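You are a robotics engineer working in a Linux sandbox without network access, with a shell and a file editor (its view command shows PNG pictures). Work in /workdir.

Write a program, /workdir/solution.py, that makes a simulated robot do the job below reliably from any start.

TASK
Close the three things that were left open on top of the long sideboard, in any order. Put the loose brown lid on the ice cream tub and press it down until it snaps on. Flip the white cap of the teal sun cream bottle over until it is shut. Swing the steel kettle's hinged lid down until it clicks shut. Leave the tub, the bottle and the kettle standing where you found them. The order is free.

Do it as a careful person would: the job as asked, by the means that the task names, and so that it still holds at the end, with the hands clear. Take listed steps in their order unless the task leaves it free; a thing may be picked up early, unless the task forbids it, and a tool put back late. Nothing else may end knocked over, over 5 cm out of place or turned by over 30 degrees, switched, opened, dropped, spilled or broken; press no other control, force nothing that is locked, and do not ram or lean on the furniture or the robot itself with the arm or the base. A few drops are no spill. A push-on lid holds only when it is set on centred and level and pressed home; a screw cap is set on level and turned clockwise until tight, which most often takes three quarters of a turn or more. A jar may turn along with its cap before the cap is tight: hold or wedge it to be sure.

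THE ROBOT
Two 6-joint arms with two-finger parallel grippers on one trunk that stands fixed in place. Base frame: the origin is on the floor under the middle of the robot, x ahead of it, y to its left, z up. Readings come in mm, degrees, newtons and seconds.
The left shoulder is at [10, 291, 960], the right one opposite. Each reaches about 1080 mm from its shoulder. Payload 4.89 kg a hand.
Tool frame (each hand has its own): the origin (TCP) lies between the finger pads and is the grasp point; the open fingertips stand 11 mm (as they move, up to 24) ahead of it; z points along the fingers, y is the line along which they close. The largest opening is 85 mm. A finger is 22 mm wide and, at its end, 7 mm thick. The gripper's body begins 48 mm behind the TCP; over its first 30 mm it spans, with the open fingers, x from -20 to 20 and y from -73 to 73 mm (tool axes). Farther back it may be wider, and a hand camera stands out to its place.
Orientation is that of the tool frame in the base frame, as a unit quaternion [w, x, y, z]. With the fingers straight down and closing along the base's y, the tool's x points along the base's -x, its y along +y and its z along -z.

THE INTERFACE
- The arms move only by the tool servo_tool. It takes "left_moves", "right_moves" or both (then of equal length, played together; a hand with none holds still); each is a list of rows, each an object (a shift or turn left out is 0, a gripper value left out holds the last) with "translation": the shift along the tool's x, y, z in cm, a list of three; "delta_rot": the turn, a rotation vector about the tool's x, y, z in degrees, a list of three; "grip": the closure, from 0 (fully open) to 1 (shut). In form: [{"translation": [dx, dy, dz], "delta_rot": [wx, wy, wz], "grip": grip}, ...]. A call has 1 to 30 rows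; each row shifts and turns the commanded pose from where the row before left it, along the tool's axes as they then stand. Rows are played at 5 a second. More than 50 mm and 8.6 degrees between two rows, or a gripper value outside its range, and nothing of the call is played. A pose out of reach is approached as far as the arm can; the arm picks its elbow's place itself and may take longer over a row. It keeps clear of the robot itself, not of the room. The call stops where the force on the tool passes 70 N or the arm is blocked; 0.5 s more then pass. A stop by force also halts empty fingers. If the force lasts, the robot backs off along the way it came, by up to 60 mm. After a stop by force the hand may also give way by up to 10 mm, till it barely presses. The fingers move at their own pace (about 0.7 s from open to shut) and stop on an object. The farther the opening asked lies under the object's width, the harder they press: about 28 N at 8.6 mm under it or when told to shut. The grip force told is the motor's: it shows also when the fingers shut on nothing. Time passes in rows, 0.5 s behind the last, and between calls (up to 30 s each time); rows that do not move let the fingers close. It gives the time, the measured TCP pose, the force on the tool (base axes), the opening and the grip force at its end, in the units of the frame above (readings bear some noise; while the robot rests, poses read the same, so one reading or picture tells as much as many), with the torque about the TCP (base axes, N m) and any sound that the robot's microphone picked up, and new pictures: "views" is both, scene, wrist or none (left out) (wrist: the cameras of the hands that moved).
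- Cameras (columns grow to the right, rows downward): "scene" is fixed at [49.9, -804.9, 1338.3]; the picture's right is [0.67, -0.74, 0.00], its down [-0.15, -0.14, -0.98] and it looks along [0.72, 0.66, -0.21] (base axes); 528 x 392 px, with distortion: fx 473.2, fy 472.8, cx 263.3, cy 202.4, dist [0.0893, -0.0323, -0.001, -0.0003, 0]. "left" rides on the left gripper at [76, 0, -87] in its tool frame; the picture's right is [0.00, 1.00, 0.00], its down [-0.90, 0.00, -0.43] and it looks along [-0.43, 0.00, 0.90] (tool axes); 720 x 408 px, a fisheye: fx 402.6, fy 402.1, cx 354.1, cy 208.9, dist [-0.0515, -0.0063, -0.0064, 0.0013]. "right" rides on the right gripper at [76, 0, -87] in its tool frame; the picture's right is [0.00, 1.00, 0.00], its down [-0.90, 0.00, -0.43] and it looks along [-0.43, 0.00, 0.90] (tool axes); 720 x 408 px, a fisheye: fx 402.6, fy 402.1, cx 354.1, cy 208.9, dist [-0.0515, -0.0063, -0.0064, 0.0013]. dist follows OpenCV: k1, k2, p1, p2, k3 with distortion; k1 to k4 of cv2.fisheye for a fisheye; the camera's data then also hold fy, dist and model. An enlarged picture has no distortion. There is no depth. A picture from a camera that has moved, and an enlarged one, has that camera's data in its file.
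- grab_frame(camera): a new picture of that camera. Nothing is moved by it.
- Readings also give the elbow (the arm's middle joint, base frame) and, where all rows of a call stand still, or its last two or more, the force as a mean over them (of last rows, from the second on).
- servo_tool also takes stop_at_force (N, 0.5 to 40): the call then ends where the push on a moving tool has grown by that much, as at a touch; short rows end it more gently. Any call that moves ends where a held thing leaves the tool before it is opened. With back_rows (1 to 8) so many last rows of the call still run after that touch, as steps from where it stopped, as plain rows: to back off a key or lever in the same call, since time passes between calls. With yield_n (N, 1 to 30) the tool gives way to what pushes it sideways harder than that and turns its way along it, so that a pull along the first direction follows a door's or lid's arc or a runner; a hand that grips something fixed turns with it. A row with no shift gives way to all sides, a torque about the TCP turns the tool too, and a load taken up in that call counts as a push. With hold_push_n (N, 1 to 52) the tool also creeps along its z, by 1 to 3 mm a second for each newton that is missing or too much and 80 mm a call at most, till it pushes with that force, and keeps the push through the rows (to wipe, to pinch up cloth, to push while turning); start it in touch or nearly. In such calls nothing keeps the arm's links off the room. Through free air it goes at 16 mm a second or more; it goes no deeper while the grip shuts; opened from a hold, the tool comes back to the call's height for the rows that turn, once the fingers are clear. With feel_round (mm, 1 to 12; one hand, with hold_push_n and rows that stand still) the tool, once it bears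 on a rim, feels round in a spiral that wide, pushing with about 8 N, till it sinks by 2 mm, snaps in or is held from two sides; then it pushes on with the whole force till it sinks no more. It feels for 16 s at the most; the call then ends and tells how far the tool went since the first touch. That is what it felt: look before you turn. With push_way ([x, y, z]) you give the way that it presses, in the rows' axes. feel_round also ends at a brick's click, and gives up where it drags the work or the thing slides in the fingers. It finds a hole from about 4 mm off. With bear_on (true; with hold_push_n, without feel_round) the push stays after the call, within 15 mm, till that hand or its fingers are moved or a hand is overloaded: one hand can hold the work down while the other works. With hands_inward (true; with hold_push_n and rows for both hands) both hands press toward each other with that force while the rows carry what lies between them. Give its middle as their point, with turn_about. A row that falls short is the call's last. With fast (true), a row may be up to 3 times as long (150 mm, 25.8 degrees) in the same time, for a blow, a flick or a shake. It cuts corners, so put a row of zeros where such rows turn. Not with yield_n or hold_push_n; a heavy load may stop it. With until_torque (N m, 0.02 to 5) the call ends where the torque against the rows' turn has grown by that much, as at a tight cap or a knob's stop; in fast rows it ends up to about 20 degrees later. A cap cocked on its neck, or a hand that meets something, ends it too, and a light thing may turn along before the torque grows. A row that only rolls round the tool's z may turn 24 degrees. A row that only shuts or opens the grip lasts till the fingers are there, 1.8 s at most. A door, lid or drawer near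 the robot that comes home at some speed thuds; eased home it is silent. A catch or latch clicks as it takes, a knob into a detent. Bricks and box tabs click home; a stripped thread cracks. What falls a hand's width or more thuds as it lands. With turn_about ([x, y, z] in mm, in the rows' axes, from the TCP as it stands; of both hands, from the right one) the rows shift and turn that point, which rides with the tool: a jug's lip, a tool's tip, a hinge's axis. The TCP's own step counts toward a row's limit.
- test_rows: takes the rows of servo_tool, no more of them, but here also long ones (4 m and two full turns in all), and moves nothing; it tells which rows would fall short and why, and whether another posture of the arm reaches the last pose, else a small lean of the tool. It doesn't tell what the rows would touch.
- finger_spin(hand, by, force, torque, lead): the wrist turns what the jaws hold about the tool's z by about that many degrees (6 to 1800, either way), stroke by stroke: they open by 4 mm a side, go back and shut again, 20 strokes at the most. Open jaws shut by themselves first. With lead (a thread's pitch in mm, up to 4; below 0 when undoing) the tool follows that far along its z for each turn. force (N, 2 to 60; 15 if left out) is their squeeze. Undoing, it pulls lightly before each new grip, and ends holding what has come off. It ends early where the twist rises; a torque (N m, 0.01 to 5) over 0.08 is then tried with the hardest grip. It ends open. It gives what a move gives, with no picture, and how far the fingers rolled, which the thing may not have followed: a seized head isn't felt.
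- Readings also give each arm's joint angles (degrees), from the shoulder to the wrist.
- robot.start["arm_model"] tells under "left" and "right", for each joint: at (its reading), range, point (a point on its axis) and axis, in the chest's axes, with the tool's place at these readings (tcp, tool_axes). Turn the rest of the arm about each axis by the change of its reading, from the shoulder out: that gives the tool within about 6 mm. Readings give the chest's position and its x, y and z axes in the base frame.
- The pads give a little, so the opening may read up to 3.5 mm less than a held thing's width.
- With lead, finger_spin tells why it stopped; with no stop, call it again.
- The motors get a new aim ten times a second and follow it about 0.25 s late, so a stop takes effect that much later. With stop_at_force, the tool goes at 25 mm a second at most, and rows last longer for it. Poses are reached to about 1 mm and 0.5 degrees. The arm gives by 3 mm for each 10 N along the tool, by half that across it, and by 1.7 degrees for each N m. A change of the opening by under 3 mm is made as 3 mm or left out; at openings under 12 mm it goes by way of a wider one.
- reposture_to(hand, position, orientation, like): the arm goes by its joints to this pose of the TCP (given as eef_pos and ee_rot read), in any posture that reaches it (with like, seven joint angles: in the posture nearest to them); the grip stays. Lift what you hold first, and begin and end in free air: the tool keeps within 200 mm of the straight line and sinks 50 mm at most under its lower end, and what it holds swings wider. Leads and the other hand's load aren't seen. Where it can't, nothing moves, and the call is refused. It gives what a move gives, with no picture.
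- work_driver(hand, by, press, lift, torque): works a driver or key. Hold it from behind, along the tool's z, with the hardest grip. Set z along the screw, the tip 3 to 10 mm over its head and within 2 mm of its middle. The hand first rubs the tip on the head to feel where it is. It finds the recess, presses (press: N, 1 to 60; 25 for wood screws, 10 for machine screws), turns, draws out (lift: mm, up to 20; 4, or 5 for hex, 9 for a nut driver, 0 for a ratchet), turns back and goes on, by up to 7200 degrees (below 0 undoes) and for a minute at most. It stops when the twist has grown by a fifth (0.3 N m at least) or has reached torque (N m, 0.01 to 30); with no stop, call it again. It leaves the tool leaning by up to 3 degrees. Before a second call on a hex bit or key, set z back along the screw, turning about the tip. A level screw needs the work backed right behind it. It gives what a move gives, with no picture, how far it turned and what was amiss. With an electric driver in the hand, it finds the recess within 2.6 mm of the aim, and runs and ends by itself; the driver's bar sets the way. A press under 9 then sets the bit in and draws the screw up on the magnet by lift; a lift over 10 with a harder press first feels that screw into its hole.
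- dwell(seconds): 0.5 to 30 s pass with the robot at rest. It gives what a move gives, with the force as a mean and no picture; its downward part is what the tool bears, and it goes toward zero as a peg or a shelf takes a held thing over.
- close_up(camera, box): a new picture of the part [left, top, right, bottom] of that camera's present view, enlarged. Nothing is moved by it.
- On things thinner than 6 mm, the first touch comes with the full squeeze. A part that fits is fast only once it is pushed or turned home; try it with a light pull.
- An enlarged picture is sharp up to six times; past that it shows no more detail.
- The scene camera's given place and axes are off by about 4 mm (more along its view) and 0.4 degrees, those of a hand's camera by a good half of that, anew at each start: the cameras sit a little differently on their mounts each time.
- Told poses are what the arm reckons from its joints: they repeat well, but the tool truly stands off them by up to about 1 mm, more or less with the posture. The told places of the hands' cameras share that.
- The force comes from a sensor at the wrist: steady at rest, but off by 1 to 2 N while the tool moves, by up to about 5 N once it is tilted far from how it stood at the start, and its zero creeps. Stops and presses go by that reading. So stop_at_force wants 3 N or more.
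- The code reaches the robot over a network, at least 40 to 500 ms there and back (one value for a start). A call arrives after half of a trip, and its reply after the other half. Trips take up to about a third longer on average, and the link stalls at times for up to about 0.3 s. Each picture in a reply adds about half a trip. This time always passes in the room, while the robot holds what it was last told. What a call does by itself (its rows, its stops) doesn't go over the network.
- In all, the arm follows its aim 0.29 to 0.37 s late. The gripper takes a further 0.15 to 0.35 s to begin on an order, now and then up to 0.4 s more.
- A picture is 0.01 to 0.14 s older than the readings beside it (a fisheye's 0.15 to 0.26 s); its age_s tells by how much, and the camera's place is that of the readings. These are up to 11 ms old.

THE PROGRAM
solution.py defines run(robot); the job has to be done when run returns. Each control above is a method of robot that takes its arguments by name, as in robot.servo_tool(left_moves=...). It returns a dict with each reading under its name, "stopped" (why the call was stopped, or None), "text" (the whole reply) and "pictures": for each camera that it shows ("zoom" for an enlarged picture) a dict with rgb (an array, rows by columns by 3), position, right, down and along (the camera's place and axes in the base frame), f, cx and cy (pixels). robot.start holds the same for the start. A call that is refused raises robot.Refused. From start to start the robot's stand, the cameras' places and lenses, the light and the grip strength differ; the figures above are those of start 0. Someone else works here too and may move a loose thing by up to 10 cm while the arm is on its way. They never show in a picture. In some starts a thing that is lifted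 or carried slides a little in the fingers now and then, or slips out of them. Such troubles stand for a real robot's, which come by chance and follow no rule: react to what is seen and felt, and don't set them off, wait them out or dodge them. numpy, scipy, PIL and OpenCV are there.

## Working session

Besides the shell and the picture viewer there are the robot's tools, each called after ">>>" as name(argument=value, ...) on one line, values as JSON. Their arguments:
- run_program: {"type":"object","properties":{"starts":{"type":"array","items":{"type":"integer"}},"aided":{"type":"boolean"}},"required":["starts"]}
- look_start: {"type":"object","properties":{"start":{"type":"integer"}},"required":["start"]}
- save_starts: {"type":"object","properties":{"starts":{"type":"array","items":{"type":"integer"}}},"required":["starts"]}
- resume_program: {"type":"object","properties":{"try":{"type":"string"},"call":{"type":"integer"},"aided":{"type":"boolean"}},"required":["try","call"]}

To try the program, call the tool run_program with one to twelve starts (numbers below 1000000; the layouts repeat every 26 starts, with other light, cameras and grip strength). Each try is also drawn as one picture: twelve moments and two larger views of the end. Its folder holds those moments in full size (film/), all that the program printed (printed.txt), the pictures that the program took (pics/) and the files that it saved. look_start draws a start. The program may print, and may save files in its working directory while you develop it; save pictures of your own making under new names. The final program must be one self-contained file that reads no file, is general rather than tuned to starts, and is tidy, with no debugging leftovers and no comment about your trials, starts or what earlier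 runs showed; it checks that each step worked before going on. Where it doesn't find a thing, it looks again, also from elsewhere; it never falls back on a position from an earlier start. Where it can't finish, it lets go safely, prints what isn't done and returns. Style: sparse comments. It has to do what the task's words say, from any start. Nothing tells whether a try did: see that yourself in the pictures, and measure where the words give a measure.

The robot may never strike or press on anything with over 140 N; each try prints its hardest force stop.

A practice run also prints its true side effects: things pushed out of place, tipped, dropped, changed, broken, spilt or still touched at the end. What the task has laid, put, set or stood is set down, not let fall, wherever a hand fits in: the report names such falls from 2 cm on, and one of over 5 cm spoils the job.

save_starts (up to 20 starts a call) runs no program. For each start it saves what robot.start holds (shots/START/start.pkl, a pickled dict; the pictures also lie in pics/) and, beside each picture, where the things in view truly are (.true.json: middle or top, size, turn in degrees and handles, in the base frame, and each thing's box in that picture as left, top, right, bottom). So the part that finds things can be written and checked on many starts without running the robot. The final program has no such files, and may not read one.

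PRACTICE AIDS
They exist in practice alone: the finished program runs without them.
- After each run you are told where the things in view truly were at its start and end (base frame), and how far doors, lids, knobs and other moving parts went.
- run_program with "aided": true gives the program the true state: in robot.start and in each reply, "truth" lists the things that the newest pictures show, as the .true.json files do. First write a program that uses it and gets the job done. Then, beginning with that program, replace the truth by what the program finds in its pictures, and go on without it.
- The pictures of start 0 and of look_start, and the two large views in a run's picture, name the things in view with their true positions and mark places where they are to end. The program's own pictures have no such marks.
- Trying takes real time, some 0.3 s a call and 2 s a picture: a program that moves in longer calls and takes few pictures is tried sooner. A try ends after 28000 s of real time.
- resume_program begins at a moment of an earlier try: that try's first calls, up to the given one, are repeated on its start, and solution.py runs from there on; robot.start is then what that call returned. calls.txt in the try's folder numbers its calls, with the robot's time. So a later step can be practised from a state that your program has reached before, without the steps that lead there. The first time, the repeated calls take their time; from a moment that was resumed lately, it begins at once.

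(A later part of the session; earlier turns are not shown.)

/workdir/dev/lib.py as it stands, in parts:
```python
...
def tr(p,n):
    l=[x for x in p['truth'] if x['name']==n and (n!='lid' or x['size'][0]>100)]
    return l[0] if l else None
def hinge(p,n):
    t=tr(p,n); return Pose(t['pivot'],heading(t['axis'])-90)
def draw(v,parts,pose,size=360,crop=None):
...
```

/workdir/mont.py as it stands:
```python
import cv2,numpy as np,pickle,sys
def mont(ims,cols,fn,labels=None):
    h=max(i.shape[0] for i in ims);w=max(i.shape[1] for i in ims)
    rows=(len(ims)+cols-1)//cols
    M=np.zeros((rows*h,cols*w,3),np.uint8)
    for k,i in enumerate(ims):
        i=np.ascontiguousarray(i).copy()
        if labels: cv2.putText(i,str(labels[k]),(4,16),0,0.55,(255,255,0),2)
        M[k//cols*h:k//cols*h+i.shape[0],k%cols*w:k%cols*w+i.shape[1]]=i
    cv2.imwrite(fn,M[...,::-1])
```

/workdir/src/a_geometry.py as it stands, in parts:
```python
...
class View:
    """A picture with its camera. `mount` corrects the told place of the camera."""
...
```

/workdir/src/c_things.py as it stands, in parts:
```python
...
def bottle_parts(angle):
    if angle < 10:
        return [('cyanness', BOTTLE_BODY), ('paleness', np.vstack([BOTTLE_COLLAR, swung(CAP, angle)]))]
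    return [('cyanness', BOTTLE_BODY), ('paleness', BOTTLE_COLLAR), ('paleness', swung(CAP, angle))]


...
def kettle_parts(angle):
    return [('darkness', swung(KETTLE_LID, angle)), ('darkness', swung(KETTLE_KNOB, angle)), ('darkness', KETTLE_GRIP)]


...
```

View /workdir/v/a.png

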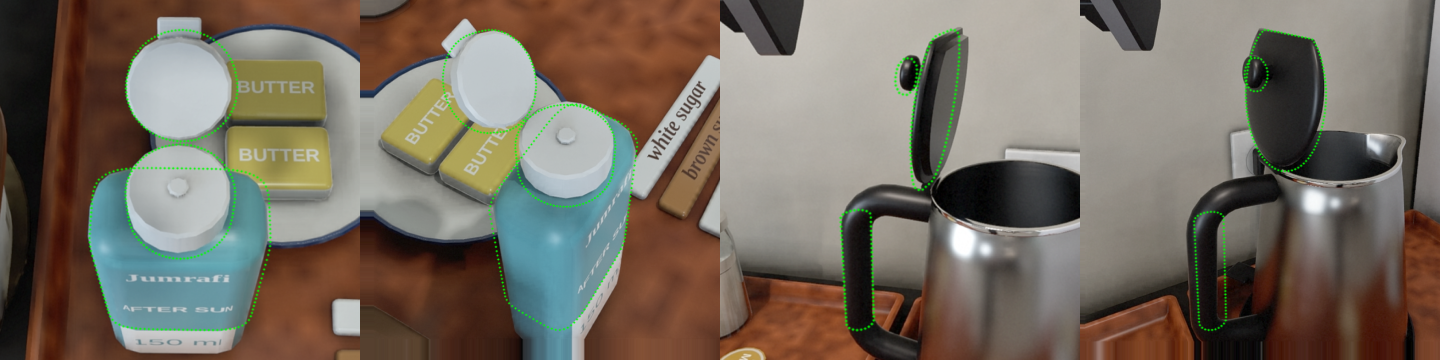

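```bash
cd /workdir && ls && ls src dev runs && cat src/a_geometry.py
```

```text
dev
mont.py
pics
runs
shots
show.py
solution.py
src
start0
tr.py
v
dev:
base.py
e1.py
e2.py
e3.py
e4.py
e5.py
e6.py
e7.py
kin.py
lib.py
t1.py
t2.py
t3.py
t4.py
t5.py

runs:
003_start16
004_start16
005_start24
006_start24
007_start24
008_start24
009_start24
010_start0
010_start1
010_start16
010_start19
010_start2
010_start3
011_start104
011_start105
011_start106
011_start107
011_start108
011_start109
011_start110
011_start111
011_start112
011_start113
011_start114
011_start115

src:
a_geometry.py
b_vision.py
c_things.py
"""Closes the ice cream tub, the sun cream bottle and the kettle. Units: mm, degrees, newtons."""
from functools import cached_property

import cv2
import numpy as np
from scipy.ndimage import gaussian_filter1d
from scipy.optimize import least_squares
from scipy.spatial.transform import Rotation

UP = np.array([0., 0., 1.])
FLAT = np.array([1., 1., 0.])


class Trouble(Exception):
    """A step did not work out."""


# ---------------------------------------------------------------- geometry

def norm(v):
    return float(np.linalg.norm(v))


def wrap(angle, period=360.):
    return (angle + period / 2) % period - period / 2


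def rot(axis, angle):
    return Rotation.from_euler(axis, angle, degrees=True).as_matrix()


def rot_by(vector):
    return Rotation.from_rotvec(vector, degrees=True).as_matrix()


def turn_of(R):
    return Rotation.from_matrix(R).as_rotvec(degrees=True)


def heading(v):
    return float(np.degrees(np.arctan2(v[1], v[0])))


def hand_axes(yaw=0., pitch=0., roll=0.):
    """Fingers down, then raised by pitch toward the heading yaw and rolled about themselves."""
    return rot('z', yaw) @ rot('y', -pitch) @ np.diag([-1., 1., -1.]) @ rot('z', roll)


class Pose:
    def __init__(self, p, R):
        self.p = np.array(p, float)
        self.R = rot('z', R) if np.ndim(R) == 0 else np.array(R, float)

    def __call__(self, points):
        return np.asarray(points, float) @ self.R.T + self.p

    def __matmul__(self, other):
        return Pose(self(other.p), self.R @ other.R)

    def __add__(self, shift):
        return Pose(self.p + shift, self.R)

    @property
    def inverse(self):
        return Pose(-self.R.T @ self.p, self.R.T)

    @property
    def yaw(self):
        return heading(self.R[:, 0])

    @property
    def tilt(self):
        return float(np.degrees(np.arccos(np.clip(self.R[2, 2], -1, 1))))

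    def near(self, other, distance, angle):
        return norm(self.p - other.p) < distance and norm(turn_of(self.R.T @ other.R)) < angle


def ring(a, b, z=0., power=2., count=64):
    """Points of a level superellipse."""
    t = np.linspace(0, 2 * np.pi, count, endpoint=False)
    c, s = np.cos(t), np.sin(t)
    r = (abs(c) ** power + abs(s) ** power) ** (-1 / power)
    return np.c_[a * r * c, b * r * s, z + 0 * t]


def lathe(profile, x=0.):
    """Points of a round body, given as (radius, height) pairs."""
    return np.vstack([ring(r, r, z, count=40) for r, z in profile]) + [x, 0, 0]


def line(a, b, count):
    return np.linspace(a, b, count)


def plane_grid(half_x, half_y, step):
    x, y = np.meshgrid(np.arange(-half_x, half_x + step / 2, step), np.arange(-half_y, half_y + step / 2, step))
    return np.dstack([x, y, 0 * x])


# ---------------------------------------------------------------- pictures

def blur(image, sigma):
    return cv2.GaussianBlur(np.float32(image), (0, 0), sigma)


def ramp(x, low, high):
    return np.clip((x - low) / (high - low), 0, 1)


def lookup(image, px):
    return cv2.remap(np.float32(image), np.float32(px), None, cv2.INTER_LINEAR)


class View:
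    """A picture with its camera. `mount` corrects the told place of the camera."""

    def __init__(self, picture, mount=None):
        self.rgb = np.float32(picture['rgb'])
        axes = np.c_[picture['right'], picture['down'], picture['along']]
        self.told = Pose(picture['position'], Rotation.from_matrix(axes).as_matrix())
        self.camera = self.told @ mount if mount else self.told
        self.focal = np.array([picture['f'], picture.get('fy', picture['f'])])
        self.centre = np.array([picture['cx'], picture['cy']])
        self.fisheye = picture['dist'] if picture.get('model') == 'fisheye' else None

    def project(self, points, camera=None):
        c = (camera or self.camera).inverse(points)
        if self.fisheye is None:
            return c[..., :2] / np.maximum(c[..., 2:], 1.) * self.focal + self.centre
        r = np.maximum(np.linalg.norm(c[..., :2], axis=-1, keepdims=True), 1e-9)
        t = np.minimum(np.arctan2(r, c[..., 2:]), 1.4)
        bent = t * (1 + sum(k * t ** (2 * i + 2) for i, k in enumerate(self.fisheye)))
        return c[..., :2] / r * bent * self.focal + self.centre

    def sees(self, points):
        px = self.project(points)
        return np.all((px > 1) & (px < np.array(self.rgb.shape[1::-1]) - 2), axis=-1)

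    def sample(self, image, points):
        """The image's values at a 2-d array of points in space; 0 outside the picture."""
        return lookup(image, self.project(points))

    def on_plane(self, px, z, camera=None):
        """Where the pixels of an enlarged picture meet the height z."""
        camera = camera or self.camera
        rays = np.c_[(px - self.centre) / self.focal, np.ones(len(px))] @ camera.R.T
        return camera.p + rays * ((z - camera.p[2]) / rays[:, 2:])

    @cached_property
    def maps(self):
        rgb = blur(self.rgb, .8)
        red, green, blue = cv2.split(rgb)
        hue, sat, val = cv2.split(cv2.cvtColor(rgb, cv2.COLOR_RGB2HSV))
        light = max(np.percentile(green, 97), 40.)
        warm = ramp(sat, .3, .48) * ramp(hue, 70, 60) * ramp(red - blue, 8, 16)
        yellow = warm * ramp(hue, 31, 38) * ramp(val / light, .35, .55)
        return {
            'warm': warm,
            'lettering': ramp(blur(yellow, self.focal[0] / 50), 0, .08),
            'white': ramp(sat, .33, .2) * ramp(val / light, .4, .65),
            'teal': ramp(sat, .2, .35) * ramp(abs(hue - 187), 22, 12) * ramp(green - red, 8, 18),
            'black': ramp(val / light, .5, .3) * ramp(red - blue, 30, 15),
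            'redness': (red - blue) / 40,
            'cyanness': (np.minimum(green, blue) - red) / 50,
            'paleness': np.minimum(red, blue) / light,
            'darkness': -np.minimum(val / light, .7) / .6,
            'grey': (red + green) / 2,
        }
```

```bash
cd /workdir && cat src/b_vision.py && cat src/c_things.py
```

```text
def search(views, probes, centre, half, step, yaws):
    """The upright pose in a box at which the probes (map, weight, points) score best in all views."""
    step = np.broadcast_to(np.array(step, float), 3)
    every = np.vstack([points for _, _, points in probes])
    span = np.linalg.norm(every[:, :2], axis=1).max()
    low = np.floor([-span, -span, every[:, 2].min()] / step).astype(int)
    high = np.ceil([span, span, every[:, 2].max()] / step).astype(int)
    n = np.round(np.divide(half, step)).astype(int)
    axes = [centre[i] + step[i] * np.arange(low[i] - n[i], high[i] + n[i] + 1) for i in range(3)]
    z, x, y = np.meshgrid(axes[2], axes[0], axes[1], indexing='ij')
    pixels = [view.project(np.stack([x, y, z], -1).reshape(-1, y.shape[2], 3)) for view in views]
    volumes = {name: np.int16(100 * np.min([lookup(v.maps[name], px) for v, px in zip(views, pixels)], 0)).reshape(z.shape)
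               for name, _, _ in probes}
    size = 2 * n + 1
    best = (None, -np.inf)
    for yaw in yaws:
        total = 0
        for name, weight, points in probes:
            cells = np.round(points @ rot('z', yaw).T / step).astype(int) - low
            hits = sum(volumes[name][k:k + size[2], i:i + size[0], j:j + size[1]] for i, j, k in cells)
            total = total + hits * np.float32(weight / 100 / len(points))
        k, i, j = np.unravel_index(total.argmax(), total.shape)
        if total[k, i, j] > best[1]:
            best = (Pose(centre + ([i, j, k] - n) * step, yaw), float(total[k, i, j]))
    return best


def silhouette(view, pose, points):
    """Points on the outline of a convex part, with their pixels and outward normals in the picture."""
    px = view.project(pose(points))
    hull = cv2.convexHull(np.float32(px), returnPoints=False).ravel()
    hull = np.r_[hull, hull[0]]
    sides = np.diff(px[hull], axis=0)
    length = np.maximum(np.linalg.norm(sides, axis=1), 1e-6)
    run = np.r_[0, np.cumsum(length)]
    at = np.linspace(0, run[-1], int(np.clip(run[-1] / 6, 12, 140)), endpoint=False)
    side = np.searchsorted(run, at, side='right') - 1
    found = np.stack([np.interp(at, run, points[hull, i]) for i in range(3)], 1)
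    normals = np.c_[sides[side, 1], -sides[side, 0]] / length[side, None]
    return found, view.project(pose(found)), normals


def find_edges(view, pose, name, points, reach):
    """For each outline point, the strongest nearby fall of a map: its pixel and its strength."""
    found, px, normals = silhouette(view, pose, points)
    scale = view.focal[0] / norm(pose.p - view.camera.p)
    width = max(reach * scale, 2.5)
    offsets = np.arange(-width - 4, width + 4, .5)
    across = px[:, None] + offsets[:, None] * normals[:, None]
    fall = -8 * gaussian_filter1d(lookup(view.maps[name], across), 2.5, order=1)
    liking = np.where(abs(offsets) <= width, 1 - .5 * (offsets / width) ** 2, 0)
    k = np.clip((fall * liking).argmax(1), 1, len(offsets) - 2)
    before, peak, after = (fall[np.arange(len(k)), k + i] for i in (-1, 0, 1))
    shift = offsets[k] + .5 * np.clip(.5 * (after - before) / np.maximum(2 * peak - before - after, 1e-6), -1, 1)
    inside = np.all((across > 1) & (across < np.array(view.rgb.shape[1::-1]) - 2), axis=(1, 2))
    strength = ramp(peak, .03, .2) * inside * (peak >= before) * (peak >= after)
    return view, found, px + shift[:, None] * normals, normals / scale, strength


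def fit(views, parts, pose, reaches=(10, 6, 3, 2), free=(1, 1, 1, 1), within=.7):
    """Fits the outlines of upright convex parts (map, points); also gives the share of each that matches."""
    for reach in reaches:
        edges = [find_edges(view, pose, name, points, reach) for name, points in parts for view in views]
        strength = np.concatenate([e[4] for e in edges])

        def moved(x):
            return Pose(pose.p + x[:3] * free[:3], pose.yaw + x[3] * free[3])

        def gaps(x):
            trial = moved(x)
            return [((view.project(trial(found)) - px) * normals).sum(1) for view, found, px, normals, _ in edges]

        x = least_squares(lambda x: np.r_[np.concatenate(gaps(x)) * strength, .01 * x], np.zeros(4),
                          loss='cauchy', f_scale=reach / 7, max_nfev=15).x
        match = np.array([np.mean((abs(gap) < within) & (e[4] > .2)) for gap, e in zip(gaps(x), edges)])
        pose = moved(x)
    return pose, match.reshape(len(parts), -1).mean(1)


def even(grey, sigma=10.):
    """A grey picture with shading and exposure taken out."""
    detail = grey - blur(grey, sigma)
    return np.uint8(np.clip(128 + 55 * detail / np.sqrt(blur(detail ** 2, sigma) + 16), 0, 255))


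def follow(before, after, px):
    """Follows pixels from one evened picture into another; gives the new pixels and which of them hold."""
    px = np.float32(px)
    options = dict(winSize=(19, 19), maxLevel=2)
    there, good, error = cv2.calcOpticalFlowPyrLK(before, after, px, None, **options)
    back, _, _ = cv2.calcOpticalFlowPyrLK(after, before, there, None, **options)
    return there, (good.ravel() > 0) & (error.ravel() < 18) & (np.linalg.norm(back - px, axis=1) < .5)


class Print:
    """The lid's print, learnt from one picture and then used to find the lid in any pose."""
    STEP = .45
    HALF = np.array([81., 54.])

    def __init__(self, view, lid):
        self.grid = plane_grid(*self.HALF, self.STEP)
        self.image = self.flattened(view, lid)
        mask = np.uint8((abs(self.grid[..., 0]) / 70) ** 4 + (abs(self.grid[..., 1]) / 45) ** 4 < 1)
        self.sift = cv2.SIFT_create(2500)
        self.keys, self.codes = self.sift.detectAndCompute(self.image, mask)
        corners = cv2.goodFeaturesToTrack(self.image, 250, .08, 6, mask=mask, blockSize=5)
        if corners is None or len(self.keys) < 20:
            raise Trouble("the lid's print cannot be made out")
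        self.corners = corners.reshape(-1, 2)

    def flattened(self, view, lid):
        return even(view.sample(view.maps['grey'], lid(self.grid)))

    def place(self, px, half=HALF):
        return np.c_[np.reshape(px, (-1, 2)) * self.STEP - half, np.zeros(len(px))]

    def rough_pairs(self, view, guess):
        half = np.array([225., 207.])
        image = even(view.sample(view.maps['grey'], guess(plane_grid(*half, self.STEP))))
        keys, codes = self.sift.detectAndCompute(image, None)
        if len(keys) < 10:
            return None
        pairs = [a for a, b in cv2.BFMatcher().knnMatch(self.codes, codes, k=2) if a.distance < .8 * b.distance]
        if len(pairs) < 10:
            return None
        own = np.float32([self.keys[m.queryIdx].pt for m in pairs])
        seen = np.float32([keys[m.trainIdx].pt for m in pairs])
        _, keep = cv2.findHomography(own, seen, cv2.RANSAC, 3.)
        if keep is None or keep.sum() < 10:
            return None
        keep = keep.ravel() > 0
        return self.place(own[keep]), view.project(guess(self.place(seen[keep], half)))

    def fine_pairs(self, view, lid):
        there, good = follow(self.image, self.flattened(view, lid), self.corners)
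        if good.sum() < 25:
            return None
        return self.place(self.corners[good]), view.project(lid(self.place(there[good])))

    def locate(self, view, guess):
        """The lid's pose in an enlarged picture, or None."""
        lid = guess
        for finder in (self.rough_pairs, self.fine_pairs, self.fine_pairs):
            pairs = finder(view, lid)
            if pairs is None:
                return None
            points, px = pairs
            if lid is guess:
                ok, turn, shift = cv2.solvePnP(points, (px - view.centre) / view.focal, np.eye(3), None,
                                               flags=cv2.SOLVEPNP_IPPE)
                if not ok or not np.isfinite(turn).all():
                    return None
                lid = view.camera @ Pose(shift.ravel(), cv2.Rodrigues(turn)[0])
            found = least_squares(lambda x: (view.project((lid @ Pose(x[:3], rot_by(x[3:])))(points)) - px).ravel(),
                                  np.zeros(6), loss='soft_l1', f_scale=.3)
            lid = lid @ Pose(found.x[:3], rot_by(found.x[3:]))
        return lid if np.median(abs(found.fun)) < 1.2 else None


def solve_mount(views, lids):
    """The true seat of a hand's camera, from where it saw the lying lid from several sides; None if they disagree."""
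    sightings = [view.camera.inverse @ lid for view, lid in zip(views, lids)]

    def gaps(x):
        mount, lid = Pose(x[:3], rot_by(x[3:6])), Pose(lids[0].p + x[6:9], lids[0].yaw + x[9])
        seen = [view.told @ mount @ sighting for view, sighting in zip(views, sightings)]
        return np.concatenate([np.r_[(s.p - lid.p) / .4, turn_of(s.R @ lid.R.T) / .15] for s in seen])

    x = least_squares(lambda x: np.r_[gaps(x), x[:3] / [2, 2, 3.5], x[3:6] / .25], np.zeros(10)).x
    return Pose(x[:3], rot_by(x[3:6])) if abs(gaps(x)).max() < 5 and norm(x[:3]) < 15 else None


# ---------------------------------------------------------------- the things
# Parts are (map, points of a convex body); probes are (map, weight, points).

# The lid's and the tub's origins lie in the middle of their tops, x along their length.
LID_A, LID_B, LID_HEIGHT, ROUNDING = 86.5, 59.2, 9.5, 3.9
LID_PARTS = [('redness', np.vstack([ring(LID_A - d, LID_B - d, z, ROUNDING, 96)
                                    for d, z in ((1.5, .5), (0, -1.5), (0, -7))]))]
LID_PROBES = [('warm', 1, ring(LID_A - 6, LID_B - 6, 0, ROUNDING, 28)),
              ('warm', -1, ring(LID_A + 7, LID_B + 7, 0, ROUNDING, 28)),
              ('lettering', .7, ring(30, 10, count=6))]
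TUB_A, TUB_B = 82.6, 56.9
TUB_PARTS = [('paleness', np.vstack([ring(TUB_A, TUB_B, z, ROUNDING, 96) for z in (0, -7)]))]
TUB_PROBES = [('white', 1, ring(TUB_A - 2.5, TUB_B - 2.5, 0, ROUNDING, 32)),
              ('white', -1, ring(TUB_A + 11, TUB_B + 11, 0, ROUNDING, 24)),
              ('warm', .7, ring(55, 32, 0, ROUNDING, 12))]

# The bottle's and the kettle's origins lie on their hinges; a shut lid points along -x.
CAP_OPEN, CAP_RADIUS = 130., 16.
BOTTLE_BODY = np.vstack([ring(17 - d, 28 - d, z, 5.) for d, z in ((6, -15), (2, -17), (0, -22), (0, -90))]) - [CAP_RADIUS, 0, 0]
BOTTLE_COLLAR = lathe([(CAP_RADIUS, -3), (CAP_RADIUS, -15)], -CAP_RADIUS)
CAP = lathe([(CAP_RADIUS, -1.5), (CAP_RADIUS, 3.5)], -CAP_RADIUS)
KETTLE_OPEN = 82.
KETTLE_LID = np.maximum(lathe([(53, -4), (58, 0), (58, 2), (45, 6), (20, 9)], -59), [-105, -np.inf, -np.inf])
KETTLE_KNOB = lathe([(9, 18), (12, 21), (12, 25), (8, 28)], -74.5)
KETTLE_GRIP = np.vstack([lathe([(11, -30)], 56), lathe([(11, -125)], 60)])


def swung(points, angle):
    return np.asarray(points, float) @ rot('y', angle).T


def bottle_parts(angle):
    if angle < 10:
        return [('cyanness', BOTTLE_BODY), ('paleness', np.vstack([BOTTLE_COLLAR, swung(CAP, angle)]))]
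    return [('cyanness', BOTTLE_BODY), ('paleness', BOTTLE_COLLAR), ('paleness', swung(CAP, angle))]


def bottle_probes():
    middle = np.array([-CAP_RADIUS, 0, 0])
    return [('teal', 1, np.vstack([ring(14, 24, z, 4., 10) for z in (-45, -70)]) + middle),
            ('teal', -1, np.vstack([ring(45, 40, z, 2., 10) for z in (-25, -70)]) + middle),
            ('white', 1, ring(11, 11, -7, count=8) + middle)]


def kettle_parts(angle):
    return [('darkness', swung(KETTLE_LID, angle)), ('darkness', swung(KETTLE_KNOB, angle)), ('darkness', KETTLE_GRIP)]


def kettle_probes(angle):
    lid = swung(np.vstack([ring(38, 40, 2, count=10) - [55, 0, 0], [[-74.5, 0, 22]] * 3]), angle)
    handle = np.vstack([line([15, 0, -14], [45, 0, -15], 3), line([56, 0, -30], [60, 0, -120], 5)])
    above = swung(np.vstack([ring(45, 45, 30, count=8) - [65, 0, 0], [[-74.5, 0, 42]] * 2]), angle)
    beside = np.vstack([line([82, 0, -10], [84, 0, -110], 4), line([32, 0, -45], [36, 0, -100], 3)])
    return [('black', 1, lid), ('black', .6, handle), ('black', -1, above), ('black', -.6, beside)]
```

```bash
cd /workdir && cat dev/base.py && cat dev/e6.py && cat dev/kin.py && cat dev/lib.py && cat dev/t5.py
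```

```text
import numpy as np, cv2, pickle, json
from scipy.spatial.transform import Rotation as Rot

UP = np.array([0., 0., 1.])
DOWN_TOOL = np.diag([-1., 1., -1.])

def rot(axis, deg):
    return Rot.from_euler(axis, deg, degrees=True).as_matrix()

def tool(yaw=0., pitch=0., roll=0.):
    """Fingers down, raised by pitch toward the heading yaw, rolled about their own axis."""
    return rot('z', yaw) @ rot('y', -pitch) @ DOWN_TOOL @ rot('z', roll)

CAM_P = np.array([76., 0, -87]); CAM_A = np.array([-.4305, 0, .9026])

class Bot:
    def __init__(s, robot):
        s.r = robot; s.last = dict(robot.start); s.log = []
    def upd(s, r):
        s.last.update({k: v for k, v in r.items() if k != 'pictures'}); return r
    def pose(s, h):
        w, x, y, z = s.last[h + '_ee_rot']
        return np.array(s.last[h + '_eef_pos'], float), Rot.from_quat([x, y, z, w]).as_matrix()
    def rows(s, h, way, step=40., turn=8., grip=None):
        p, R = s.pose(h); out = []
        for q, Q in way:
            q = p if q is None else np.asarray(q, float); Q = R if Q is None else Q
            w = Rot.from_matrix(R.T @ Q).as_rotvec()
            n = max(1, int(np.ceil(max(np.linalg.norm(q - p) / step, np.degrees(np.linalg.norm(w)) / turn))))
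            d = (q - p) / n; D = Rot.from_rotvec(w / n).as_matrix()
            for i in range(n):
                out.append({'translation': (R.T @ d / 10).tolist(), 'delta_rot': np.degrees(w / n).tolist()})
                R = R @ D
            p = q
        if grip is not None: out[0]['grip'] = float(grip)
        return out
    def path(s, h, way, step=40., turn=8., grip=None, rest=0, **kw):
        rows = s.rows(h, way, step, turn, grip) + [{}] * rest
        for i in range(0, len(rows), 30):
            r = s.upd(s.r.servo_tool(**{h + '_moves': rows[i:i + 30]}, **kw))
            if r['stopped']: break
        return r
    def go(s, h, p=None, R=None, **kw):
        return s.path(h, [(p, R)], **kw)
    def show(s, h, r, tag=''):
        extra = [l for l in r['text'].split('\n') if not l.startswith(('left_', 'right_', 'chest', 'clock'))]
        print(tag, 't', r.get('clock'), r[h + '_eef_pos'], 'F', r[h + '_force'], 'op', r[h + '_opening'], 'q', r[h + '_joint angles'], r['stopped'], extra)
    def view(s, h, target, dist, R, **kw):
        p = np.asarray(target, float) - R @ (CAM_P + dist * CAM_A)
        return s.go(h, p, R, rest=2, **kw)
    def pic(s, cam, box=None, tag=''):
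        r = s.r.grab_frame(camera=cam) if box is None else s.r.close_up(camera=cam, box=[int(b) for b in box])
        p = list(r['pictures'].values())[0]
        p['cam'] = cam; p['tag'] = tag; p['truth'] = r.get('truth'); p['box'] = box
        if cam != 'scene': p['pose'] = s.pose(cam)
        s.log.append(p); return p
    def dump(s):
        pickle.dump(s.log, open('log.pkl', 'wb'))

def things(t):
    return {x['name']: x for x in t}
def frame(robot):
    T = things(robot.start['truth'])
    tub = np.array(T['ice cream tub']['centre']); k = np.array(T['kettle lid']['pivot'])
    d = k - tub
    yaw = np.degrees(np.arctan2(d[1], d[0]) - np.arctan2(-528., 130.))
    Rz = rot('z', yaw)
    return yaw, lambda u, v, z: np.array([tub[0], tub[1], 0]) + Rz @ np.array([u, v, z], float)
WATCH=['lid','ice cream tub']
def state(r):
    o=[]
    for x in r.get('truth') or []:
        n=x['name']
        if n not in WATCH: continue
        if n in('flip cap','kettle lid'): o.append(f"{n[:4]} {x['now']} {[int(v) for v in x['pivot']]}")
        if n in('sun cream bottle','ice cream tub') or (n=='lid' and x['size'][0]>100): o.append(f"{n[:3]} {[int(v) for v in x['centre']]} y{x.get('yaw')} t{x.get('tilt')}")
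    return ' | '.join(o)
def brief(h,r,tag=''):
    extra = [l for l in r['text'].split('\n') if not l.startswith(('left', 'right', 'chest', 'clock','stopped'))]
    print(tag, r[h+'_eef_pos'],'F',r[h+'_force'],'op',r[h+'_opening'],('T' if 'as much as was' in r['stopped'] else r['stopped'][:120]) if r['stopped'] else '',extra or '',state(r))

def true(b,name):
    for x in b.last['truth']:
        if x['name']==name and (name!='lid' or x['size'][0]>100): return x
def repost(b,h,p,R,like):
    x,y,z,w=Rot.from_matrix(R).as_quat()
    return b.upd(b.r.reposture_to(hand=h,position=[float(v) for v in p],orientation=[w,x,y,z],like=like))
def wrap(a,m=180): return (a+m/2)%m-m/2
def run(robot):
    b=Bot(robot); yaw,W=frame(robot); h='left'
    rng=np.random.default_rng(int(robot.start['left_eef_pos'][0]*10+robot.start['pictures']['scene']['rgb'].sum()))
    Z=[180,100,540,304]
    def lid():
        t=true(b,'lid'); return np.array(t['centre']),t['yaw']
    def tub():
        t=true(b,'ice cream tub'); return np.array(t['centre'])+[0,0,45],t['yaw']
    try:
        b.go(h,[580,230,1250],tool(0,5),rest=2); b.pic(h,tag='survey')
        b.go('right',[600,-300,1220],tool(0,35),rest=2); b.pic('right',tag='ksurvey')
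        r=b.view(h,W(0,170,795),320,tool(yaw,-12)); b.pic(h,Z,'lid'); brief(h,r,'look')
        for y in (-50,50):
            r=b.view(h,W(0,170,795),320,tool(yaw+y,0)); b.pic(h,Z,'lid')
        r=b.view(h,tub()[0],280,tool(yaw,-10)); b.pic(h,Z,'tub'); brief(h,r,'look')
        c,a=lid(); a=wrap(a)
        r=b.go(h,c+[10,0,60],tool(a),grip=0.0,rest=1); brief(h,r,'above')
        c,a=lid(); a=wrap(a)
        r=b.go(h,c+[10,0,30],tool(a))
        r=b.go(h,c+[10,0,5],stop_at_force=4,step=3); brief(h,r,'touch')
        r=b.upd(robot.servo_tool(left_moves=[{}]*3,hold_push_n=5))
        p,_=b.pose(h); c,a2=lid()
        r=b.go(h,p+W(-85,170,795)-c,tool(yaw),hold_push_n=5,step=6); brief(h,r,'drag')
        b.go(h,b.pose(h)[0]+[0,0,60])
        r=b.view(h,lid()[0],320,tool(yaw,-12)); b.pic(h,Z,'lidedge')
        b.go(h,[560,350,1000],tool())
        repost(b,h,[600,350,1000],tool(0,90,90),[0,20,0,130,60,-90,90])
        r=b.view('right',tub()[0],400,tool(45,15)); b.pic('right',[215,100,495,304],'obs_tub')
        L,a=lid(); a=wrap(a); R=tool(a+45,90,90)
        g=L+rot('z',a)@[-87.5+17,0,0]-24*R[:,2]; out=-rot('z',a)[:,0]
        r=b.path(h,[(g+40*out+[0,0,100],tool(a+30,90,90)),(g+40*out,R)],grip=.55,rest=1); brief(h,r,r['left_joint angles'])
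        r=b.go(h,g,R,step=5,stop_at_force=6)
        r=b.go(h,g,R,grip=1,rest=6); brief(h,r,'grip')
        r=b.go(h,g+[0,0,120],R,step=15,rest=2); brief(h,r,'lift')
        off=R.T@(g-L); way=[]; T,ta=tub(); turn=wrap(ta-a+90)-90
        for s in np.linspace(0,1,7)[1:]:
            Q=tool(a+45+turn*s,90,90); c=(L+[0,0,120])*(1-s)+s*(T+[0,0,32])
            way.append((c+Q@off,Q))
        r=b.path(h,way,step=20,turn=5,rest=2); brief(h,r,r['left_joint angles'])
        b.pic('right',[215,100,495,304],'obs_lid'); b.pic('left',None,'held')
        e=np.round(rng.uniform(-1,1,3)*[6,6,4],1); c,la=lid(); print('ERR',e)
        p,R=b.pose(h); D=rot('z',wrap(ta-la)+e[2]); p=np.r_[(T+D@(p-c))[:2]+e[:2],p[2]]; R=D@R
        r=b.go(h,p,R,step=5)
        r=b.go(h,p-[0,0,30],R,step=2,stop_at_force=3.5); brief(h,r,'down')
        p,_=b.pose(h)
        r=b.go(h,p+[0,0,5],R,grip=1-17/85,rest=5); brief(h,r,'open')
        d=rot('z',wrap(ta-90)+90)[:,0]
        r=b.go(h,p+[0,0,5]+40*d,R,step=3); brief(h,r,'out')
        b.pic('right',[215,100,495,304],'obs_set')
        b.go('right',[450,-250,1250],tool())
        r=b.path(h,[(p+[-20,60,60],R),([600,350,1000],tool(0,90,90))])
        repost(b,h,[560,350,1000],tool(),[0,10,0,100,110,90,0])
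        b.view(h,T,280,tool(yaw,-10),grip=0); b.pic(h,Z,'set')
        c,la=lid(); T,ta=tub()
        if c[2]>884.5:
            Q=tool(wrap(la-90))
            b.go(h,c+[0,0,40],Q)
            r=b.go(h,c,Q,step=2,stop_at_force=3); brief(h,r,'touch')
            c,la=lid(); p,_=b.pose(h)
            r=b.go(h,p+(T-c)*[1,1,0],tool(wrap(ta-90)),step=1,turn=.5,hold_push_n=3,rest=2); brief(h,r,'nudge')
            r=b.go(h,b.pose(h)[0]+[0,0,40]); brief(h,r,'up')
        r=b.go(h,tub()[0]+[0,0,50],tool(yaw),grip=1,rest=4)
        r=b.go(h,b.pose(h)[0]-[0,0,35],step=2,stop_at_force=4); brief(h,r,'touch')
        for f in (10,20,30,40,50):
            r=b.upd(robot.servo_tool(left_moves=[{}]*5,hold_push_n=f))
            if 'heard' in r['text']: break
        brief(h,r,f)
        r=b.go(h,b.pose(h)[0]+[0,0,100]); brief(h,r,'end')
        WATCH[:]=['flip cap','sun cream bottle']
        B=np.array(true(b,'sun cream bottle')['centre'])+[0,0,69]
        for y,pt in ((0,0),(-60,10)):
            r=b.view(h,B,230,tool(yaw+y,pt),grip=0); b.pic(h,[250,130,460,280],'cap')
        t=true(b,'flip cap'); P=np.array(t['pivot']); y=np.degrees(np.arctan2(-t['axis'][0],t['axis'][1])); R=tool(y); Rz=rot('z',y)
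        def tip(u,z): return P+Rz@[u+11,0,z+24]
        r=b.path(h,[(tip(35,80),R),(tip(35,14),R)],step=20,rest=2,grip=1); brief(h,r,np.round(tip(35,14)))
        r=b.path(h,[(tip(u,z),R) for u,z in [(26,14),(22,17),(16,20),(10,22),(4,23),(-2,23),(-8,22),(-14,20),(-19,17),(-23,13)]],step=3); brief(h,r,'arc')
        r=b.go(h,b.pose(h)[0]-[0,0,12],step=1,stop_at_force=3)
        for f in (5,10,15,20,30,40):
            if 'heard' in r['text']: break
            r=b.upd(robot.servo_tool(left_moves=[{}]*5,hold_push_n=f))
        brief(h,r,f)
        r=b.go(h,b.pose(h)[0]+[0,0,60])
        for y,pt in ((0,0),(-60,10)):
            r=b.view(h,B,230,tool(yaw+y,pt),grip=0); b.pic(h,[250,130,460,280],'capshut')
        b.go(h,[450,250,1250],tool())
        h='right'; WATCH[:]=['kettle lid']
        t=true(b,'kettle lid'); P=np.array(t['pivot']); Rz=rot('z',yaw); R=tool(yaw,40)
        for y,pt in ((10,45),(-30,45),(0,20)):
            r=b.view(h,P+[0,-30,30],340,tool(yaw+y,pt)); b.pic(h,Z,'kettle')
        def at(a,rr,n,side=-28):
            a=np.radians(a); d=Rz@[0,-np.cos(a),np.sin(a)]; nn=Rz@[0,np.sin(a),np.cos(a)]
            return P+rr*d+n*nn+side*Rz[:,0]-R[:,2]*16
        r=b.path(h,[(at(82,78,60,-100)+[0,0,60],R),(at(82,78,45),R)],grip=1)
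        r=b.path(h,[(at(a,78,20),R) for a in (82,70,55,40,25,12)],step=8); brief(h,r,'arc')
        r=b.go(h,b.pose(h)[0]-[0,0,30],step=2,stop_at_force=3)
        for f in (5,10,15,20,30,40):
            if 'heard' in r['text']: break
            r=b.upd(robot.servo_tool(right_moves=[{}]*5,hold_push_n=f,push_way=list(-R[2])))
        brief(h,r,f)
        r=b.go(h,b.pose(h)[0]+[0,0,60])
        for y,pt in ((10,45),):
            r=b.view(h,P+[0,-30,30],340,tool(yaw+y,pt),grip=0); b.pic(h,Z,'kettleshut')
    finally: b.dump(); print(' '*3000)
import sys; sys.path.insert(0,'/workdir/dev')
from base import *
from scipy.optimize import least_squares
M=pickle.load(open('/workdir/shots/24/start.pkl','rb'))['arm_model']
def fk(h,q):
    m=M[h]; R=np.eye(3); t=np.zeros(3); pts=[]
    for a,p,ax,v in zip(m['at'],m['point'],m['axis'],q):
        p=np.array(p); pts.append(R@p+t+[0,0,960])
        D=Rot.from_rotvec(np.array(ax)*np.radians(v-a)).as_matrix()
        t=t+R@(p-D@p); R=R@D
    return R@m['tcp']+t+[0,0,960], R@np.array(m['tool_axes']).T, np.array(pts)
def ik(h,p,R,q0):
    def f(q):
        a,A,_=fk(h,q); return np.r_[a-p,300*Rot.from_matrix(R.T@A).as_rotvec(),q[2]]
    s=least_squares(f,np.array(q0,float)); return s.x,np.linalg.norm(s.fun)
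if __name__=='__main__':
    np.set_printoptions(precision=0,suppress=True,linewidth=200)
    for roll in (90,-90):
      for p,y in [([500,350,1000],0),([560,366,795],0),([560,366,795],35),([510,464,795],35),([620,250,795],35),([737,275,900],-55),([687,375,900],-50),([791,160,900],-62)]:
        q,e=ik('left',np.array(p),tool(y,90,roll),[0,50,0,115,75,-90,-roll])
        print(roll,p,y,q,round(e),fk('left',q)[2][3:].ravel())
import sys,pickle,time,glob; sys.path[:0]=['/workdir','/workdir/dev']
from mont import *
exec(''.join(open(f).read() for f in sorted(glob.glob('/workdir/src/*.py'))))
np.set_printoptions(precision=2,suppress=True,linewidth=200)
def tr(p,n):
    l=[x for x in p['truth'] if x['name']==n and (n!='lid' or x['size'][0]>100)]
    return l[0] if l else None
def hinge(p,n):
    t=tr(p,n); return Pose(t['pivot'],heading(t['axis'])-90)
def draw(v,parts,pose,size=360,crop=None):
    im=np.uint8(255*(v.rgb/255)**.7).copy(); allp=[]
    for n,pts in parts:
        _,px,_=silhouette(v,pose,pts); allp.append(px)
        for q in px: cv2.circle(im,(int(q[0]*16),int(q[1]*16)),20,(0,255,0),-1,cv2.LINE_AA,4)
    a=np.vstack(allp); c=(a.min(0)+a.max(0))/2; w=int((a.max(0)-a.min(0)).max()*1.2)
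    im=cv2.getRectSubPix(im,(w,w),tuple(map(float,np.clip(c,0,400 if im.shape[0]<500 and 0 else 719))))
    return cv2.resize(im[::-1,::-1].copy(),(size,size),interpolation=cv2.INTER_AREA)
exec(open('dev/lib.py').read())
ims=[]
for s in (0,1,2,3,16,19):
    L=pickle.load(open(f'runs/010_start{s}/log.pkl','rb'))
    pics=[p for p in L if p['tag']=='lid']; vs=[View(p) for p in pics]; t=tr(L[3],'lid'); c=np.r_[t['centre'][:2],798.5]
    lid,m=fit(vs[:1],LID_PARTS,Pose(c,t['yaw'])); pat=Print(vs[0],lid); mt=solve_mount(vs,[pat.locate(v,lid) for v in vs])
    pics=[p for p in L if p['tag']=='cap']; vs=[View(p,mt) for p in pics]; T=hinge(pics[0],'flip cap'); t0=time.time()
    q,sc=search(vs,bottle_probes(),T.p+[10,-20,8],[60,60,40],4,range(0,180,20))
    print(s,'bottle',round(sc,2),q([-16,0,0])-T([-16,0,0]),round(wrap(q.yaw-T.yaw,180)),end=' ')
    for f in (0,180):
        q2,m=fit(vs,bottle_parts(130),q@Pose([-16,0,0],f)@Pose([16,0,0],0))
        if abs(wrap(q2.yaw-T.yaw))<90:
            print(q2.p-T.p,round(wrap(q2.yaw-T.yaw),1),m,round(time.time()-t0,1),end=' ')
            if s==2: ims+=[draw(v,bottle_parts(130),q2) for v in vs]
        else: print('other',m,end=' ')
    print()
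    pics=[p for p in L if p['tag']=='kettle']; vs=[View(p) for p in pics]; T=hinge(pics[0],'kettle lid'); t0=time.time()
    q,sc=search(vs,kettle_probes(82),T.p+[10,-20,8],[60,60,40],5,range(0,360,10))
    q2,m=fit(vs,kettle_parts(82),q)
    print(s,'kettle',round(sc,2),q.p-T.p,round(wrap(q.yaw-T.yaw)),q2.p-T.p,round(wrap(q2.yaw-T.yaw),1),m,round(time.time()-t0,1))
    if s==2: ims+=[draw(v,kettle_parts(82),q2) for v in vs[:2]]
mont(ims,4,'v/a.png')
```

```bash
cd /workdir && cat > dev/t6.py <<'EOF'
exec(open('dev/lib.py').read())
ims=[]
for s in (2,):
    L=pickle.load(open(f'runs/010_start{s}/log.pkl','rb'))
    for tag,ang in (('cap',130),('capshut',0)):
        pics=[p for p in L if p['tag']==tag]; vs=[View(p) for p in pics]; T=hinge(pics[0],'flip cap')
        print(tr(pics[0],'flip cap'),tr(pics[0],'sun cream bottle'))
        ims+=[draw(v,bottle_parts(ang),T,420) for v in vs]
    for tag,ang in (('kettle',82),('kettleshut',0)):
        pics=[p for p in L if p['tag']==tag]; vs=[View(p) for p in pics]; T=hinge(pics[0],'kettle lid')
        print(tr(pics[0],'kettle lid'),tr(pics[0],'kettle'))
        ims+=[draw(v,kettle_parts(ang),T,420) for v in vs]
mont(ims,4,'v/a.png')
EOF
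python3 dev/t6.py
```

```text
{'name': 'flip cap', 'centre': [710.0, 74.0, 948.0], 'handles': [[721.0, 74.0, 960.0]], 'moves': 'turns', 'axis': [0.01, 1.0, 0.0], 'pivot': [699.0, 74.0, 937.0], 'now': 130.0, 'shut_open': [0.0, 130.0]} {'name': 'sun cream bottle', 'centre': [684.0, 74.0, 866.0], 'size': [56.0, 34.0, 138.0], 'yaw': -91.0, 'tilt': 0, 'foot_top_z': [797.0, 935.0]}
{'name': 'flip cap', 'centre': [684.0, 74.0, 938.0], 'handles': [[667.0, 74.0, 939.0]], 'moves': 'turns', 'axis': [0.01, 1.0, 0.0], 'pivot': [699.0, 74.0, 937.0], 'now': -0.0, 'shut_open': [0.0, 130.0]} {'name': 'sun cream bottle', 'centre': [684.0, 74.0, 866.0], 'size': [56.0, 34.0, 138.0], 'yaw': -91.0, 'tilt': 0, 'foot_top_z': [797.0, 935.0]}
{'name': 'kettle lid', 'centre': [828.0, -315.0, 1069.0], 'handles': [[829.0, -294.0, 1089.0]], 'moves': 'turns', 'axis': [-1.0, 0.01, 0.0], 'pivot': [829.0, -306.0, 1012.0], 'now': 81.8, 'shut_open': [0.0, 82.0]} {'name': 'kettle', 'centre': [828.0, -336.0, 911.0], 'size': [219.0, 156.0, 196.0], 'yaw': 89.0, 'tilt': 0, 'foot_top_z': [813.0, 1009.0], 'handles': [[830.0, -243.0, 926.0]]}
{'name': 'kettle lid', 'centre': [827.0, -364.0, 1012.0], 'handles': [[828.0, -381.0, 1035.0]], 'moves': 'turns', 'axis': [-1.0, 0.01, 0.0], 'pivot': [829.0, -306.0, 1012.0], 'now': -0.0, 'shut_open': [0.0, 82.0]} {'name': 'kettle', 'centre': [828.0, -336.0, 911.0], 'size': [219.0, 156.0, 196.0], 'yaw': 89.0, 'tilt': 0, 'foot_top_z': [813.0, 1009.0], 'handles': [[830.0, -243.0, 926.0]]}
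```

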